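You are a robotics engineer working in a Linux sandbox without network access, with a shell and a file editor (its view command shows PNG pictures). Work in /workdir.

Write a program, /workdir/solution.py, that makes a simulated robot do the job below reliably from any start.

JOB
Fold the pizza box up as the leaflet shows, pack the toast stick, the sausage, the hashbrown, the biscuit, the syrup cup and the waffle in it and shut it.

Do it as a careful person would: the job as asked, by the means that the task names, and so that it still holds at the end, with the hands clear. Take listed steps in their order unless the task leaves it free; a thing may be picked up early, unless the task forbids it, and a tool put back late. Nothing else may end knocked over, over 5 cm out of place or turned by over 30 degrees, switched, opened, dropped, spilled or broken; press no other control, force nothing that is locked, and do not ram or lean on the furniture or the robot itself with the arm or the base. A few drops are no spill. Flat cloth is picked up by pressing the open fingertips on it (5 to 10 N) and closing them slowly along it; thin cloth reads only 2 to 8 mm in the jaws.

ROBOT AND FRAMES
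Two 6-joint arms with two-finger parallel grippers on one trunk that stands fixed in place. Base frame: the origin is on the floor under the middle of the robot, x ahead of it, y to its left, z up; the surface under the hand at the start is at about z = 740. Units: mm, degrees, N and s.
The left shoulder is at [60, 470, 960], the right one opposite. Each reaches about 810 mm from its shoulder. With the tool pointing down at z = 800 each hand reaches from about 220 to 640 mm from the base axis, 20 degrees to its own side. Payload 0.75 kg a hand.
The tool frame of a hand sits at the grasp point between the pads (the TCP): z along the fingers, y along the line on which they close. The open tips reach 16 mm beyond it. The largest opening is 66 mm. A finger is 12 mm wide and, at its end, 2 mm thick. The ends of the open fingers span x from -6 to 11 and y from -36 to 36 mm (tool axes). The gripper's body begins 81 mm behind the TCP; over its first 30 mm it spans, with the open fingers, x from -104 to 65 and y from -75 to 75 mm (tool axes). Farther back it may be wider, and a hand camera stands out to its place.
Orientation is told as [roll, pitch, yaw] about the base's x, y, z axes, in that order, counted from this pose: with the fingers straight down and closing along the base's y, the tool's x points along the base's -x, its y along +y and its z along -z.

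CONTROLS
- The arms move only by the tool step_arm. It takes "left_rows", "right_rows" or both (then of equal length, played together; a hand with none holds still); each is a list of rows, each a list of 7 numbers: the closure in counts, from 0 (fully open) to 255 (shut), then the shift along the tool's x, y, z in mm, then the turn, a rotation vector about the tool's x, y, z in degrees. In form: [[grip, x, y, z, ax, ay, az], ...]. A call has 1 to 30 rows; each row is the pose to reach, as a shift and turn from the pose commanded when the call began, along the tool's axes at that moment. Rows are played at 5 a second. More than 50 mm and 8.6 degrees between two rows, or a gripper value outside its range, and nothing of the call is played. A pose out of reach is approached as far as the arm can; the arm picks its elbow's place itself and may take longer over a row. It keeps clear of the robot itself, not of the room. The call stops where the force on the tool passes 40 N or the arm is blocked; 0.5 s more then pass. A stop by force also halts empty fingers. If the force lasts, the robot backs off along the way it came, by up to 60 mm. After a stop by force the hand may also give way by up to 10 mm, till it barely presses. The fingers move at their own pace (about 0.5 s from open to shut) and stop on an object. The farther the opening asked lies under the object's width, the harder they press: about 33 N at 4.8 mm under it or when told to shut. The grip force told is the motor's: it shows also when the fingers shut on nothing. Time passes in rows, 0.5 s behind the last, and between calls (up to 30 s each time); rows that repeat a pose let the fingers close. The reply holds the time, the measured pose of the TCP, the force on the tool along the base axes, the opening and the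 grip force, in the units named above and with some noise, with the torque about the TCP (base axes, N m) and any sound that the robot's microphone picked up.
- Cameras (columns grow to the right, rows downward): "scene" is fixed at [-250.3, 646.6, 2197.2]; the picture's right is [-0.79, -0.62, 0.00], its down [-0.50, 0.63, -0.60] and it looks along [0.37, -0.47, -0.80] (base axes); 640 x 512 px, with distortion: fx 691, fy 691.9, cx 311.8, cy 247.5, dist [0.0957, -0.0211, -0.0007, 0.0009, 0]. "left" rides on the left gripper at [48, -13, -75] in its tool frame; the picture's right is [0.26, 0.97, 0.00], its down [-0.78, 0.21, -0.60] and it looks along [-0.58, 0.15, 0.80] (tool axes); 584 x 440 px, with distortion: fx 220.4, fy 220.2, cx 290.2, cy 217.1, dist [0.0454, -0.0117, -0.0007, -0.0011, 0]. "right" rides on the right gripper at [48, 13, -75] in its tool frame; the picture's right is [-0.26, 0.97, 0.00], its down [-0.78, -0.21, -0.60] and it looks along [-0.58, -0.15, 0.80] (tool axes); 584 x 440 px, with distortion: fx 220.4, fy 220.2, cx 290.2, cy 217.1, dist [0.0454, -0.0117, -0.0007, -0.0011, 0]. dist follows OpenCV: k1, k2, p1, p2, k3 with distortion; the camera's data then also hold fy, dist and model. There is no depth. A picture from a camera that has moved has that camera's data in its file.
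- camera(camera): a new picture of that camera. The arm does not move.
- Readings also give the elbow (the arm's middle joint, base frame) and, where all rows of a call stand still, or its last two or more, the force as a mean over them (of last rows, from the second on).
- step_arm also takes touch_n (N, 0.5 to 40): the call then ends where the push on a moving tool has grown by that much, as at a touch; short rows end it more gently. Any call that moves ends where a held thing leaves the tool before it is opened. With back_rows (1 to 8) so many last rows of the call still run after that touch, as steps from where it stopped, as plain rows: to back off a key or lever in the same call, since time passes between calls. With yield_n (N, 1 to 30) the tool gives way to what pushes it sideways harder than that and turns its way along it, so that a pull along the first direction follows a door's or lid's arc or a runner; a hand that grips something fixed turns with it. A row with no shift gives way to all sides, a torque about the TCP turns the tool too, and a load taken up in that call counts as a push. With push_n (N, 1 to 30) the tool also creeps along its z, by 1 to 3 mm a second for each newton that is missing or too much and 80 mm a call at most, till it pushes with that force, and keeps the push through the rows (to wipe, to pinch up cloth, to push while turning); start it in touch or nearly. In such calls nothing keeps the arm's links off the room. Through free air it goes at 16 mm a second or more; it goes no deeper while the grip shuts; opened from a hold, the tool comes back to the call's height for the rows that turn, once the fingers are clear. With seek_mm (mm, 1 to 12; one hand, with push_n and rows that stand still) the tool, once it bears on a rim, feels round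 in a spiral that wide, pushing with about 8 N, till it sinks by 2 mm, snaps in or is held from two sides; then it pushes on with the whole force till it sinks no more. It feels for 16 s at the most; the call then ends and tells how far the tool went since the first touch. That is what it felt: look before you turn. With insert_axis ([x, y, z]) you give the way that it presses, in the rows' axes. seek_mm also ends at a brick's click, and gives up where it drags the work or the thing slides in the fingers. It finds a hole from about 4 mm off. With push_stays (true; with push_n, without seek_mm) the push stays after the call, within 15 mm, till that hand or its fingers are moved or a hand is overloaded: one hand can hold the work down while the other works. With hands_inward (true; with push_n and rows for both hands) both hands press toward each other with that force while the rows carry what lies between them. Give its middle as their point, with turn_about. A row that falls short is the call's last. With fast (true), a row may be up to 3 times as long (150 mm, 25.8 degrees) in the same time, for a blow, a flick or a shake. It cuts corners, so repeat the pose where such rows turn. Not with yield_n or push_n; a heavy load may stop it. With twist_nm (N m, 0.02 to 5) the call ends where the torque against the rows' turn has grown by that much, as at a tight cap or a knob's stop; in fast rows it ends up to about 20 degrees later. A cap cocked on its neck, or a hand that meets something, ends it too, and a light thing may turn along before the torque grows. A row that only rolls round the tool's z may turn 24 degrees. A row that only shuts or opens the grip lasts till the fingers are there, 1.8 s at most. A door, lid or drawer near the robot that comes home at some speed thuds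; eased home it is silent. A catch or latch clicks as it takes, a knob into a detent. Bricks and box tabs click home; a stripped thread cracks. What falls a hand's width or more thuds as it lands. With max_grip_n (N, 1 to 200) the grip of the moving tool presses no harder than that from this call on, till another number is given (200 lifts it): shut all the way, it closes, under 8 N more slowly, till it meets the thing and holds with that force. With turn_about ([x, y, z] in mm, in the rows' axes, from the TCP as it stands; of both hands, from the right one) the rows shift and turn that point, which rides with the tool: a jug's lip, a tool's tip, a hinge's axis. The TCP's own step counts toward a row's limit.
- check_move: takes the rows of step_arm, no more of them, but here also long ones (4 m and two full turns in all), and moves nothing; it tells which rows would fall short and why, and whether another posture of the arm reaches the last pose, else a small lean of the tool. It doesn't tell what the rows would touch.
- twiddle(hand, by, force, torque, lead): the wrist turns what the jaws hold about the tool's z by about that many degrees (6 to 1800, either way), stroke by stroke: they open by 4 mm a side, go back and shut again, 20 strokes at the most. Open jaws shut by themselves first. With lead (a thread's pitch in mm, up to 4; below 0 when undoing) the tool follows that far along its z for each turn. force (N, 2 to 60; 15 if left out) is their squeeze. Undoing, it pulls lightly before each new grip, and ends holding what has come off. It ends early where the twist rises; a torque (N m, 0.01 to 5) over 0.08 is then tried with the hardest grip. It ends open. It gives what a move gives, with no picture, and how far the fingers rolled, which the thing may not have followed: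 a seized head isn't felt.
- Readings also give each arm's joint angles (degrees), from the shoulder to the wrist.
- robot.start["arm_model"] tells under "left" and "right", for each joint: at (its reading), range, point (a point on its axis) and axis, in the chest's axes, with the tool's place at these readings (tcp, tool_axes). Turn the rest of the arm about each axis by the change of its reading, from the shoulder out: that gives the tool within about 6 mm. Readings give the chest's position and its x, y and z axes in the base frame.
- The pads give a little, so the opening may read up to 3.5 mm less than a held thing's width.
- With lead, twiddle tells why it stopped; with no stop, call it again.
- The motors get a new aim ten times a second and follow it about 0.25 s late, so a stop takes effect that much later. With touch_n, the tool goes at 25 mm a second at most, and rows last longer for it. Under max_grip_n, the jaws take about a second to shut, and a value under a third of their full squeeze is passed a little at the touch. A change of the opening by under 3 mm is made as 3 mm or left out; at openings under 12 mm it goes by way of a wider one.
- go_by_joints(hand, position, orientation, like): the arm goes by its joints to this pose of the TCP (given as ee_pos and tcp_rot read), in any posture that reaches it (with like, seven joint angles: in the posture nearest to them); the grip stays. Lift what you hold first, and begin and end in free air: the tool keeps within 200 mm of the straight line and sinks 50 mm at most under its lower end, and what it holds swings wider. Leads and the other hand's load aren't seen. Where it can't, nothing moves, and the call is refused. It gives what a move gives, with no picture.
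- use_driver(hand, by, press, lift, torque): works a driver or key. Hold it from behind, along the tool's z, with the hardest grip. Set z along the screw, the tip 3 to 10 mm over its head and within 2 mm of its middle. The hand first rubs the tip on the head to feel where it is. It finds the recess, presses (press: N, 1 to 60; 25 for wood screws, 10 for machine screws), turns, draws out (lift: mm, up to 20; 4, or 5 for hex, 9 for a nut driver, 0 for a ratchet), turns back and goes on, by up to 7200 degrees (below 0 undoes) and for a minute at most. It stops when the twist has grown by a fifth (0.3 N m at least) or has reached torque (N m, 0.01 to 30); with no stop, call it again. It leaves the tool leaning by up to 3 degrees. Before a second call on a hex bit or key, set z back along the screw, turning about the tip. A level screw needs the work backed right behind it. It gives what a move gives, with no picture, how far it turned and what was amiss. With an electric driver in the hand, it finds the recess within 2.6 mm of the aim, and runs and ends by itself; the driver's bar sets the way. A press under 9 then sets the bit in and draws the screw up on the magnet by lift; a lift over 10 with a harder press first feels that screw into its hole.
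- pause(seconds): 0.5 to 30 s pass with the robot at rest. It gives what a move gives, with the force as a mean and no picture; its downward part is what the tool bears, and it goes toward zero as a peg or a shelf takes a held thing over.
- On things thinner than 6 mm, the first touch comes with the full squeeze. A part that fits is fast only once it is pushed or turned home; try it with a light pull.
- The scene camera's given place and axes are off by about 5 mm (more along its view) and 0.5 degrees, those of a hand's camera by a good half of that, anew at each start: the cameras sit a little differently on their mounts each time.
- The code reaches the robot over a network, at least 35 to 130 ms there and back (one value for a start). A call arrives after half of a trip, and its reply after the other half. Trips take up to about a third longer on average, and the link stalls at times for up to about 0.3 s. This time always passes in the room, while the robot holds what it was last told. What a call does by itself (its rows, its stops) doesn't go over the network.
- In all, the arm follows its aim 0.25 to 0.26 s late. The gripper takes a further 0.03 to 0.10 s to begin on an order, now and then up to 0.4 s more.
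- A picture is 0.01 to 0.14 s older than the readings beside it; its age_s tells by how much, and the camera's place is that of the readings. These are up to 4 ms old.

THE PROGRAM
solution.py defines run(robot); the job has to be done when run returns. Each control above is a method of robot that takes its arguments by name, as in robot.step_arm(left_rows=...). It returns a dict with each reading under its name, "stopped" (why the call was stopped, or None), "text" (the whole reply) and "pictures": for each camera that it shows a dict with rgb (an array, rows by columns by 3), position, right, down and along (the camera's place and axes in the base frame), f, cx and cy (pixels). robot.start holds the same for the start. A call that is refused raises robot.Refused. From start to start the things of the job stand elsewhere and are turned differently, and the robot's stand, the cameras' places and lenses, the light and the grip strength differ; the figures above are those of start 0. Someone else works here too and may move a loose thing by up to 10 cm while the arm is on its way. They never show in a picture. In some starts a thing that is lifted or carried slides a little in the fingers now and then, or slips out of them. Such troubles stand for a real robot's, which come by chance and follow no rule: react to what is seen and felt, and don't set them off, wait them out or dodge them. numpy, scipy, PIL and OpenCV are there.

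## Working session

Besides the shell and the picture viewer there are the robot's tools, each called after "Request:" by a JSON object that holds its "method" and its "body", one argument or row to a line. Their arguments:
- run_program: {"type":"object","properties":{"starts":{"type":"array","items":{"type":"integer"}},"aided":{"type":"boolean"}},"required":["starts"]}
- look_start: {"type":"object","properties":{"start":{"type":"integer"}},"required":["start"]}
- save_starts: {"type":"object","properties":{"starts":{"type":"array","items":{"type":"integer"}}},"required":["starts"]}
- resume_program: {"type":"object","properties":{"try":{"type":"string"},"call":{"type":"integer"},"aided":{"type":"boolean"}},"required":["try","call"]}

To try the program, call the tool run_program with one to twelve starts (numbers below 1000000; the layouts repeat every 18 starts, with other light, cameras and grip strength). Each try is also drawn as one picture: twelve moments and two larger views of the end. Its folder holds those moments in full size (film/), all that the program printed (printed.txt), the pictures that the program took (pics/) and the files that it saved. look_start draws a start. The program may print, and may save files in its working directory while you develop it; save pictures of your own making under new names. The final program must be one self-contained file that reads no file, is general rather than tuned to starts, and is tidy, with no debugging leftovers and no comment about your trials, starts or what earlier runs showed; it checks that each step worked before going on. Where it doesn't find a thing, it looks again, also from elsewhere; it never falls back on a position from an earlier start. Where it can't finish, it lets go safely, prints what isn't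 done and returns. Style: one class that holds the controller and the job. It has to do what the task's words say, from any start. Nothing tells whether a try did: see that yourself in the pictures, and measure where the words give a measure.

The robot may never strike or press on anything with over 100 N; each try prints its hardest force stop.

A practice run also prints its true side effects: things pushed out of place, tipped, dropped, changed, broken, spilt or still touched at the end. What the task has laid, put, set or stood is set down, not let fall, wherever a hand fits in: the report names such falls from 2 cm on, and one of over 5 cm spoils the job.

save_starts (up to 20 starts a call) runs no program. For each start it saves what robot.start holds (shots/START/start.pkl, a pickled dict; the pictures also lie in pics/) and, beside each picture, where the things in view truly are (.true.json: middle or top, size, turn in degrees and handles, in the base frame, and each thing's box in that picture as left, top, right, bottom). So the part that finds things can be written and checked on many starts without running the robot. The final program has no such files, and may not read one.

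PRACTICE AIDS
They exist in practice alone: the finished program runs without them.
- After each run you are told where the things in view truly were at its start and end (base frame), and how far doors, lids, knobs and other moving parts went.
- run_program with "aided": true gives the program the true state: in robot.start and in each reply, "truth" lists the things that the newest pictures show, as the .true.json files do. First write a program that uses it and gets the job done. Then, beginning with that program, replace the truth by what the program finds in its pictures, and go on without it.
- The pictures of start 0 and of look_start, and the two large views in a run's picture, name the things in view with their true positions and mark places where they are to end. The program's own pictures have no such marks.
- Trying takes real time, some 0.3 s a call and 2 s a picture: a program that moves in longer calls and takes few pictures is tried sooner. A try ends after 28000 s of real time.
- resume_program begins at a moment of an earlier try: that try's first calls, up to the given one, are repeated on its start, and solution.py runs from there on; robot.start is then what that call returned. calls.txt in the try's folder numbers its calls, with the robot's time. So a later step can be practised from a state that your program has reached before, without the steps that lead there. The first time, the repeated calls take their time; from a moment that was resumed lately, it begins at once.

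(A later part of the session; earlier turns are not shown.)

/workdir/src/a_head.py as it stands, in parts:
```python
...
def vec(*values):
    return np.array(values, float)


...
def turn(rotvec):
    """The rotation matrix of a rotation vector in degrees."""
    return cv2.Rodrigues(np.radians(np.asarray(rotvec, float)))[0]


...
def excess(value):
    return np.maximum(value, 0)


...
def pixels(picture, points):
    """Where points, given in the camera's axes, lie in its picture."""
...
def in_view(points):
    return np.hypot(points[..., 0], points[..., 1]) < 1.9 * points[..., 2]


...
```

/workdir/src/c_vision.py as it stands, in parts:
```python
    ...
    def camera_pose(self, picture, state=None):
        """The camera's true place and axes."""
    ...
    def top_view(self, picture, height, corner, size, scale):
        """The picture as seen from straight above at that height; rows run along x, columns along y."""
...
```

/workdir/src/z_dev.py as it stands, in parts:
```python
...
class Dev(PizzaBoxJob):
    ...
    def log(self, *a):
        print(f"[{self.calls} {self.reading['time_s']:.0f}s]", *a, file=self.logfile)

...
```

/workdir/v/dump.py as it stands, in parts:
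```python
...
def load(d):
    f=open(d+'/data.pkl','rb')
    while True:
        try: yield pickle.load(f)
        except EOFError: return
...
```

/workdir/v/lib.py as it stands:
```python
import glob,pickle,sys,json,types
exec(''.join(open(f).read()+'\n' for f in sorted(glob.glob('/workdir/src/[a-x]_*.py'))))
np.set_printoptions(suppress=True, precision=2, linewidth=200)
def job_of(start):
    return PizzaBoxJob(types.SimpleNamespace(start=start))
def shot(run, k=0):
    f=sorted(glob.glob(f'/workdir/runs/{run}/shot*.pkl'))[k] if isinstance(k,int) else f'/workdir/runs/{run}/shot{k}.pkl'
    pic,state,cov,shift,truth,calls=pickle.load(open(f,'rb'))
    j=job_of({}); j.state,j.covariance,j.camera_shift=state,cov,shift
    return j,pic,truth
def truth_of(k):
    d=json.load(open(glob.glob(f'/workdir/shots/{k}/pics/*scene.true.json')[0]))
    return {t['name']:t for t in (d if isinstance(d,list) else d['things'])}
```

View /workdir/v/a.png

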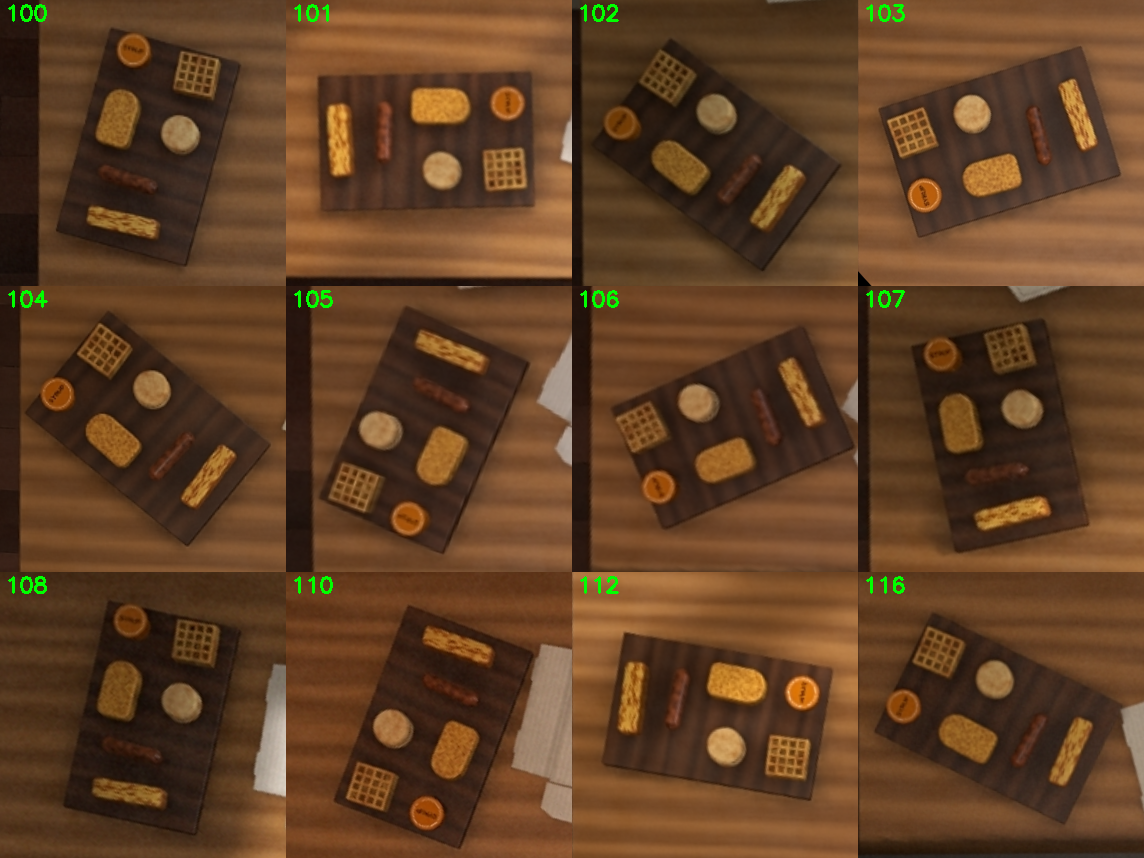

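View /workdir/v/b.png

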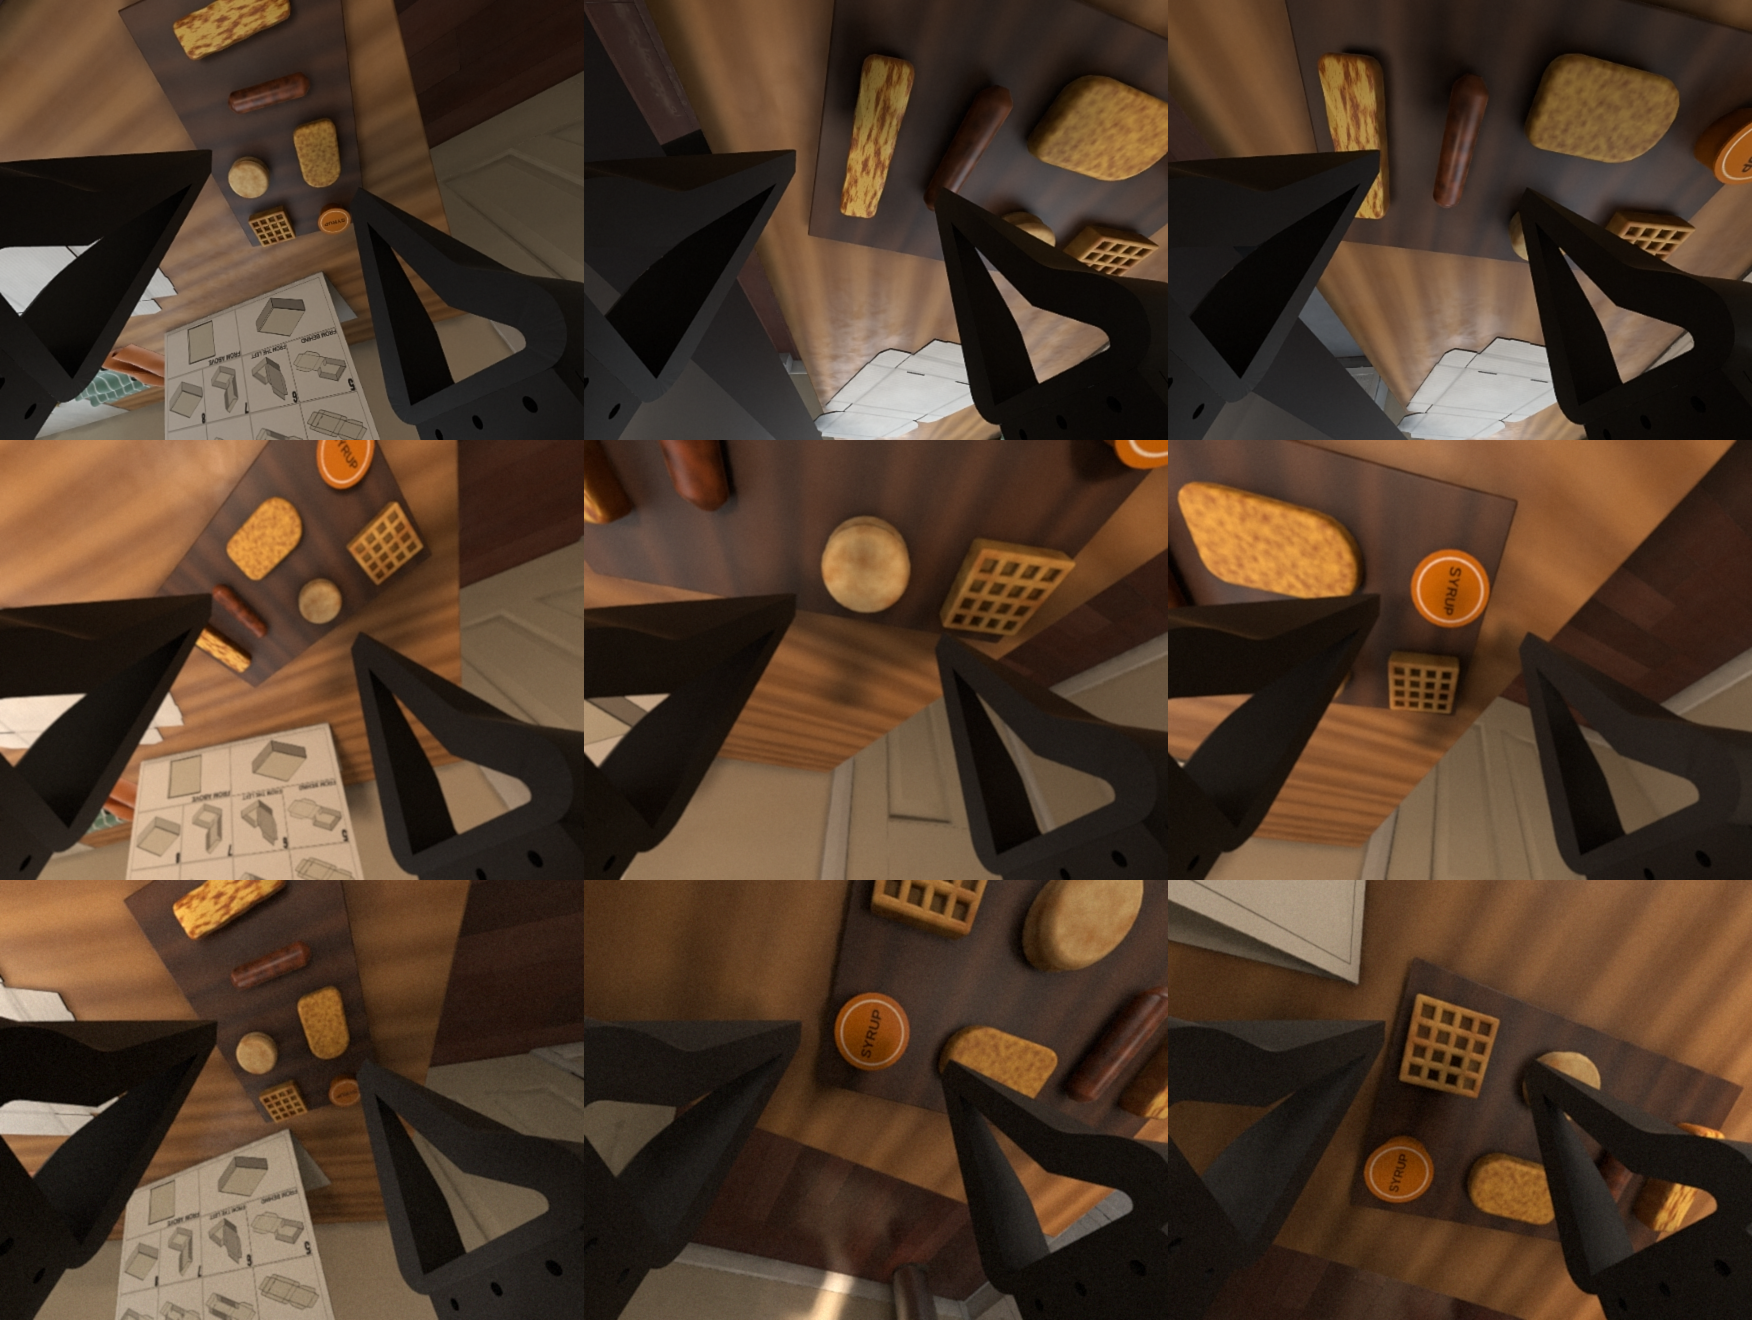

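```bash
cd /workdir; cat > v/g2.py <<'E'
exec(open('/workdir/v/lib.py').read())
from scipy.optimize import least_squares
N=("toast stick", "sausage", "hashbrown", "biscuit", "syrup cup", "waffle")
data=[]
for d in sorted(glob.glob('/workdir/runs/068_*')):
    for f in sorted(glob.glob(d+'/shot*.pkl')):
        p,state,cov,shift,t,calls=pickle.load(open(f,'rb'))
        data.append((d[-3:],p,{n:dict(t[n],new=t[n]['call']==calls) for n in N+('serving board',) if n in t}))
pickle.dump(data,open('/workdir/v/foods.pkl','wb'))
def feats(rgb):
    l=np.log(rgb.astype(np.float32)+8)
    return np.stack([l[...,0]-l[...,1],l[...,1]-l[...,2],l[...,1]],-1)
S={}
for k,p,t in data:
    rgb=cv2.GaussianBlur(p['rgb'],(0,0),1.0); F=feats(rgb)
    j=job_of({})
    if 'serving board' not in t: continue
    b=t['serving board']; c=vec(*b['centre']); R=turn(Z*b['yaw'])
    def at(pts):
        pl,ax=j.camera_pose(p); a=(pts-pl)@ax; u=pixels(p,a); ok=in_view(a)&np.all((u>0)&(u<vec(*rgb.shape[1::-1])-1),1)
        u=np.round(u[ok]).astype(int); return F[u[:,1],u[:,0]]
    g=np.stack(np.meshgrid(np.arange(-200,200,4.),np.arange(-250,250,4.),[0]),-1).reshape(-1,3)
    out=np.linalg.norm(excess(np.abs(g[:,:2])-[95,150]),axis=1)
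    w=at(g[(out>20)&(out<90)]@R.T+c-Z*6); w=w[(w[:,0]+w[:,1]>0.5)&(w[:,2]>np.log(45))]
    if len(w)<50: continue
    wood=np.median(w,0); cam='scene' if p['name']=='scene' else 'hand'
    S.setdefault(('wood',cam),[]).append(wood)
    bb=at(g[out==0]@R.T+c+Z*6); bb=bb[(bb[:,0]>0.15)]
    S.setdefault(('board',cam),[]).append(np.median(bb,0)-wood)
    for n in N:
        if not t[n]['new']: continue
        l,tp,r,bt=t[n]['box']; x,y=(l+r)//2,(tp+bt)//2
        if l<2 or tp<2 or r>rgb.shape[1]-3 or bt>rgb.shape[0]-3: continue
        if cam=='hand' and y>140 and not 220<x<345: continue
        s=max(1,min(r-l,bt-tp)//(5 if n not in N[:2] else 9))
        S.setdefault((n,cam),[]).append(np.mean(F[y-s:y+s+1,x-s:x+s+1].reshape(-1,3),0)-wood)
for k,v in sorted(S.items()): v=np.array(v); print(k,len(v),'med',np.median(v,0),'p10',np.percentile(v,10,0),'p90',np.percentile(v,90,0))
E
python3 v/g2.py; cat runs/068*/log.txt | grep -E "toast|sausage|hash|bisc|syrup|waffle" | python3 -c "
import sys,re
for l in sys.stdin:
    m=re.findall(r'\[[-0-9., ]+\]',l)
    if len(m)>=2 and m[-1]!=m[-2]: print(l)"
```

```text
Traceback (most recent call last):
  File "/workdir/v/g2.py", line 32, in <module>
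    l,tp,r,bt=t[n]['box']; x,y=(l+r)//2,(tp+bt)//2
              ~~~~^^^^^^^
KeyError: 'box'
```

```bash
cd /workdir; sed -i "s/if not t\[n\]\['new'\]: continue/if not t[n]['new'] or 'box' not in t[n]: continue/" v/g2.py; python3 v/g2.py; python3 - <<'E'
import pickle
d=pickle.load(open('/workdir/v/foods.pkl','rb'))
print(d[1][1]['name'],d[1][2]['waffle'],d[0][2]['waffle'])
E
ls runs/068_start100 runs/068_start100/pics | head -40
```

```text
('board', 'hand') 74 med [-0.04 -0.17 -0.46] p10 [-0.07 -0.22 -0.68] p90 [-0.01 -0.09 -0.18]
('board', 'scene') 22 med [-0.01 -0.15 -0.5 ] p10 [-0.04 -0.19 -0.55] p90 [-0.   -0.12 -0.43]
('wood', 'hand') 74 med [0.4  0.51 4.42] p10 [0.32 0.36 4.21] p90 [0.44 0.55 4.75]
('wood', 'scene') 22 med [0.41 0.5  4.34] p10 [0.35 0.43 4.25] p90 [0.43 0.54 4.62]
left {'name': 'waffle', 'centre': [508.0, 47.0, 760.0], 'size': [55.0, 55.0, 17.0], 'yaw': -102.0, 'tilt': 0, 'foot_top_z': [752.0, 769.0], 'call': 6, 'new': True} {'name': 'waffle', 'centre': [508.0, 47.0, 760.0], 'size': [55.0, 55.0, 17.0], 'yaw': -102.0, 'tilt': 0, 'foot_top_z': [752.0, 769.0], 'call': 4, 'new': True}
runs/068_start100:
calls.txt
data.pkl
film
film.png
log.txt
mark_end.pkl
pics
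printed.txt
shot0004.pkl
shot0006.pkl
shot0008.pkl
shot0010.pkl
shot0012.pkl
shot0014.pkl
shot0016.pkl
shot0018.pkl
shot0020.pkl
solution.py

runs/068_start100/pics:
000_left.json
000_left.png
000_right.json
000_right.png
000_scene.json
000_scene.png
005_scene.json
005_scene.png
007_left.json
007_left.png
010_left.json
010_left.png
012_left.json
012_left.png
015_left.json
015_left.png
017_left.json
017_left.png
020_left.json
```

```bash
cd /workdir; cat > v/g3.py <<'E'
exec(open('/workdir/v/lib.py').read())
data=pickle.load(open('/workdir/v/foods.pkl','rb'))
SZ={"toast stick":(99,27,20,4),"sausage":(85,20,20,9),"hashbrown":(80,48,17,16),"biscuit":(51,51,24,25),"syrup cup":(46,46,22,23),"waffle":(55,55,17,2)}
def feats(rgb):
    l=np.log(rgb.astype(np.float32)+8)
    return np.stack([l[...,0]-l[...,1],l[...,1]-l[...,2],l[...,1]],-1)
def sd(n,yaw,half=60):
    a,b,h,r=SZ[n]; g=np.stack(np.meshgrid(*[np.arange(-half,half+1.)]*2,indexing='ij'),-1)@turn(Z*yaw)[:2,:2]
    q=np.abs(g)-[a/2-r,b/2-r]; return np.linalg.norm(excess(q),axis=-1)+np.minimum(q.max(-1),0)-r
S={};L=[];tiles={n:[] for n in SZ}
for i,(k,p,t) in enumerate(data):
    j=job_of({}); cam='scene' if p['name']=='scene' else 'hand'
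    A=feats(cv2.GaussianBlur(p['rgb'],(0,0),1.5)); m=(A[...,0]+A[...,1]>0.65)&(A[...,1]>0.3)&(A[...,2]>np.log(50))
    wood=np.median(A[m],0)
    for n in SZ:
        if n not in t: continue
        c=vec(*t[n]['centre']); pl,ax=j.camera_pose(p); u=pixels(p,(c-pl)@ax)
        if cam=='hand' and not (40<u[1]<190 and 235<u[0]<335 or 50<u[1]<120 and 100<u[0]<480): continue
        v=j.top_view(p,752+SZ[n][2]-(10 if n=='sausage' else 2),c[:2]-85,(171,171),1.0); F=feats(v)-wood
        d=sd(n,t[n]['yaw']); ker=((d<-1)/(d<-1).sum()-((d>2)&(d<9))/((d>2)&(d<9)).sum()).astype(np.float32)
        s=cv2.matchTemplate(np.float32(F[...,0] if n=='sausage' else F[...,2]+F[...,1]),ker,cv2.TM_CCORR)
        r,cc=np.unravel_index(s.argmax(),s.shape); P=F[r:r+121,cc:cc+121]
        B=cv2.GaussianBlur(F[...,2],(0,0),1.2); hp=np.abs(B-cv2.GaussianBlur(F[...,2],(0,0),4))[r:r+121,cc:cc+121]
        S.setdefault((n,cam),[]).append(np.r_[P[d<-3].mean(0),hp[d<-7].mean(),cv2.GaussianBlur(P,(0,0),2)[d<-4].std(0)]); L.append((i,n,c[:2]+[r-25,cc-25],t[n]['yaw']))
        if cam=='hand' or len(tiles[n])==0: tiles[n].append(v[r:r+121,cc:cc+121])
    S.setdefault(('wood',cam),[]).append(np.r_[wood,0,0,0,0])
for k,v in sorted(S.items()): v=np.array(v); print(k,len(v),'med',np.median(v,0),'lo',np.percentile(v,5,0)[:4],'hi',np.percentile(v,95,0)[:4])
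pickle.dump(L,open('/workdir/v/foodlabels.pkl','wb'))
cv2.imwrite('/workdir/v/a.png',np.vstack([np.hstack((tiles[n]*2)[:12]) for n in SZ])[...,::-1])
E
python3 v/g3.py
```

```text
('biscuit', 'hand') 35 med [-0.12 -0.03  0.47  0.03  0.03  0.03  0.1 ] lo [-0.14 -0.07  0.14  0.03] hi [-0.1   0.02  0.59  0.07]
('biscuit', 'scene') 23 med [-0.11 -0.02  0.46  0.03  0.02  0.03  0.06] lo [-0.15 -0.06  0.29  0.02] hi [-0.09  0.05  0.58  0.03]
('hashbrown', 'hand') 36 med [0.01 0.31 0.26 0.04 0.02 0.04 0.08] lo [-0.04  0.14 -0.01  0.03] hi [0.04 0.46 0.4  0.05]
('hashbrown', 'scene') 23 med [0.02 0.4  0.3  0.03 0.02 0.05 0.05] lo [-0.02  0.36  0.02  0.02] hi [0.05 0.46 0.45 0.04]
('sausage', 'hand') 22 med [ 0.17 -0.08 -0.49  0.07  0.06  0.09  0.2 ] lo [ 0.1  -0.16 -0.65  0.05] hi [ 0.24  0.03 -0.32  0.12]
('sausage', 'scene') 23 med [ 0.18 -0.06 -0.42  0.06  0.04  0.08  0.13] lo [ 0.13 -0.14 -0.7   0.05] hi [ 0.24  0.08 -0.28  0.13]
('syrup cup', 'hand') 12 med [ 0.21  0.89 -0.    0.06  0.05  0.28  0.16] lo [ 0.09  0.18 -0.12  0.05] hi [0.24 1.19 0.14 0.08]
('syrup cup', 'scene') 23 med [0.22 0.84 0.04 0.07 0.06 0.27 0.14] lo [ 0.15  0.73 -0.3   0.05] hi [0.24 0.93 0.27 0.07]
('toast stick', 'hand') 12 med [-0.02  0.27  0.3   0.09  0.06  0.1   0.19] lo [-0.08  0.12  0.04  0.09] hi [0.01 0.42 0.46 0.11]
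('toast stick', 'scene') 23 med [-0.01  0.34  0.36  0.08  0.05  0.1   0.11] lo [-0.04  0.27  0.22  0.06] hi [0.03 0.46 0.49 0.08]
('waffle', 'hand') 16 med [ 0.02  0.21 -0.03  0.17  0.04  0.04  0.25] lo [-0.    0.06 -0.5   0.13] hi [0.05 0.29 0.06 0.31]
('waffle', 'scene') 23 med [ 0.04  0.31 -0.01  0.12  0.04  0.11  0.14] lo [-0.01  0.21 -0.28  0.1 ] hi [0.05 0.36 0.1  0.15]
('wood', 'hand') 74 med [0.4  0.51 4.48 0.   0.   0.   0.  ] lo [0.33 0.43 4.23 0.  ] hi [0.44 0.56 4.72 0.  ]
('wood', 'scene') 23 med [0.4  0.48 4.36 0.   0.   0.   0.  ] lo [0.32 0.4  4.24 0.  ] hi [0.45 0.54 4.58 0.  ]
```

View /workdir/v/a.png

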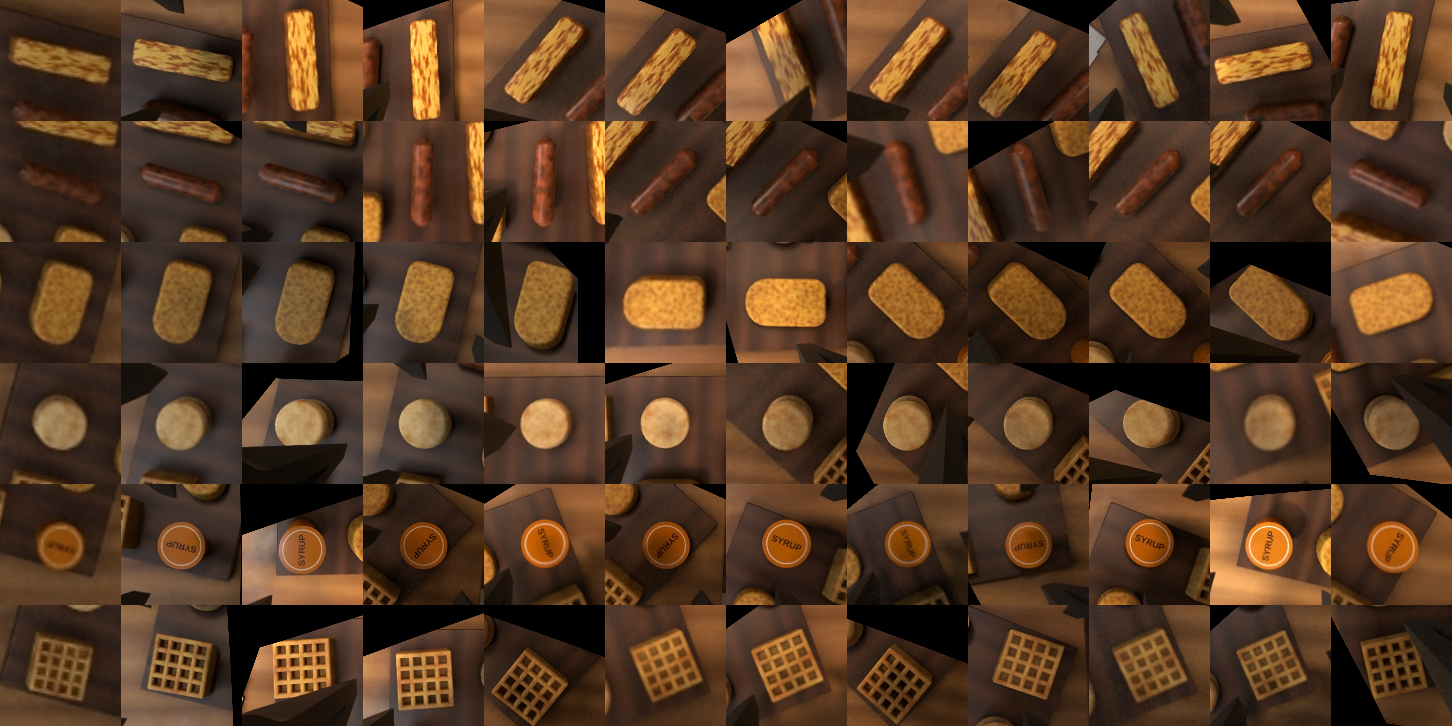

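```bash
cd /workdir; cat > v/arr.py <<'E'
# search an arrangement of the foods in the tray with the widest margins
import numpy as np, sys
from scipy.optimize import minimize
rng=np.random.default_rng(int(sys.argv[1]))
F={"toast":(99,27,4),"saus":(85,20,9),"hash":(80,48,12),"bisc":(51,51,25.5),"cup":(46,46,23),"waf":(55,55,2)}
names=list(F)
def gap(c1,h1,r1,c2,h2,r2):
    q=np.abs(c1-c2)-(h1-r1)-(h2-r2); return np.linalg.norm(np.maximum(q,0))+min(q.max(),0)-r1-r2
def margins(x,turn,order):
    c=x.reshape(6,2); H=[np.array(F[n][:2][::-1 if t else 1])/2 for n,t in zip(names,turn)]; R=[F[n][2] for n in names]; m=[]
    for i in range(6):
        m+=[82-c[i,0]-H[i][0],82+c[i,0]-H[i][0],87-c[i,1]-H[i][1],95+c[i,1]-H[i][1]]
        m+=[gap(c[i],H[i],R[i],c[k],H[k],R[k]) for k in range(i)]
        ax=0 if turn[i] else 1; e=np.eye(2)[ax]
        lim=[(95,95),(92,97)][ax]
        m+=[lim[0]-c[i,ax]-H[i][ax]-22,lim[1]+c[i,ax]-H[i][ax]-22]
        for k in order[:order.index(i)]:
            m+=[gap(c[i]+s*e*(H[i][ax]+5),np.where(e>0,5,7.),0,c[k],H[k],R[k]) for s in (1,-1)]
    return np.array(m)
res=[]
for it in range(int(sys.argv[2])):
    turn=list(rng.integers(0,2,6)); 
    if len(sys.argv)>3: turn[:3]=[int(sys.argv[3])]*3
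    order=list(rng.permutation(6)); x0=np.r_[rng.uniform(-55,55,12),-10]
    r=minimize(lambda x:-x[-1],x0,jac=lambda x:-np.eye(13)[-1],constraints={'type':'ineq','fun':lambda x:margins(x[:12],turn,order)-x[-1]},method='SLSQP',options={'maxiter':30})
    res.append((margins(r.x[:12],turn,order).min(),[(names[i],*map(int,np.round(r.x[2*i:2*i+2])),int(turn[i])*90) for i in order]))
for m,a in sorted(res,reverse=True)[:4]: print(round(m,1),a)
E
(timeout 170 python3 v/arr.py 1 500 1 > /tmp/a1.txt &  timeout 170 python3 v/arr.py 2 500 > /tmp/a2.txt; wait); cat /tmp/a1.txt /tmp/a2.txt
```

```text
4.2 [('bisc', 19, -62, 90), ('cup', 46, 49, 90), ('waf', -50, 21, 0), ('toast', 5, 21, 90), ('hash', -45, -51, 90), ('saus', 59, -28, 90)]
4.1 [('hash', 45, -49, 90), ('bisc', -9, -45, 0), ('toast', 5, 33, 90), ('waf', 50, 33, 0), ('cup', -39, 42, 0), ('saus', -59, -36, 90)]
3.7 [('waf', 51, -8, 0), ('cup', 37, -67, 90), ('hash', -45, 43, 90), ('saus', -44, -45, 90), ('bisc', 44, 51, 90), ('toast', -4, -7, 90)]
3.7 [('bisc', 12, 58, 90), ('cup', -43, -68, 90), ('toast', -56, 9, 90), ('hash', -4, -11, 90), ('saus', 59, 41, 90), ('waf', 51, -43, 0)]
2.5 [('saus', -37, -45, 0), ('waf', 39, -65, 90), ('cup', -12, 59, 90), ('bisc', -49, 25, 0), ('hash', 46, 45, 90), ('toast', 14, -12, 0)]
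2.5 [('waf', -43, -65, 90), ('cup', 16, -49, 0), ('bisc', 40, 59, 90), ('toast', 57, -24, 90), ('saus', -34, 58, 0), ('hash', -45, 5, 90)]
2.1 [('cup', -31, -45, 0), ('waf', -43, 57, 90), ('hash', 26, 44, 0), ('toast', -30, 4, 0), ('bisc', 45, -67, 90), ('saus', 28, -21, 0)]
1.7 [('bisc', -3, 7, 0), ('waf', 51, -24, 0), ('toast', -54, -27, 90), ('saus', 4, -63, 0), ('cup', -19, 58, 90), ('hash', 47, 45, 90)]
```

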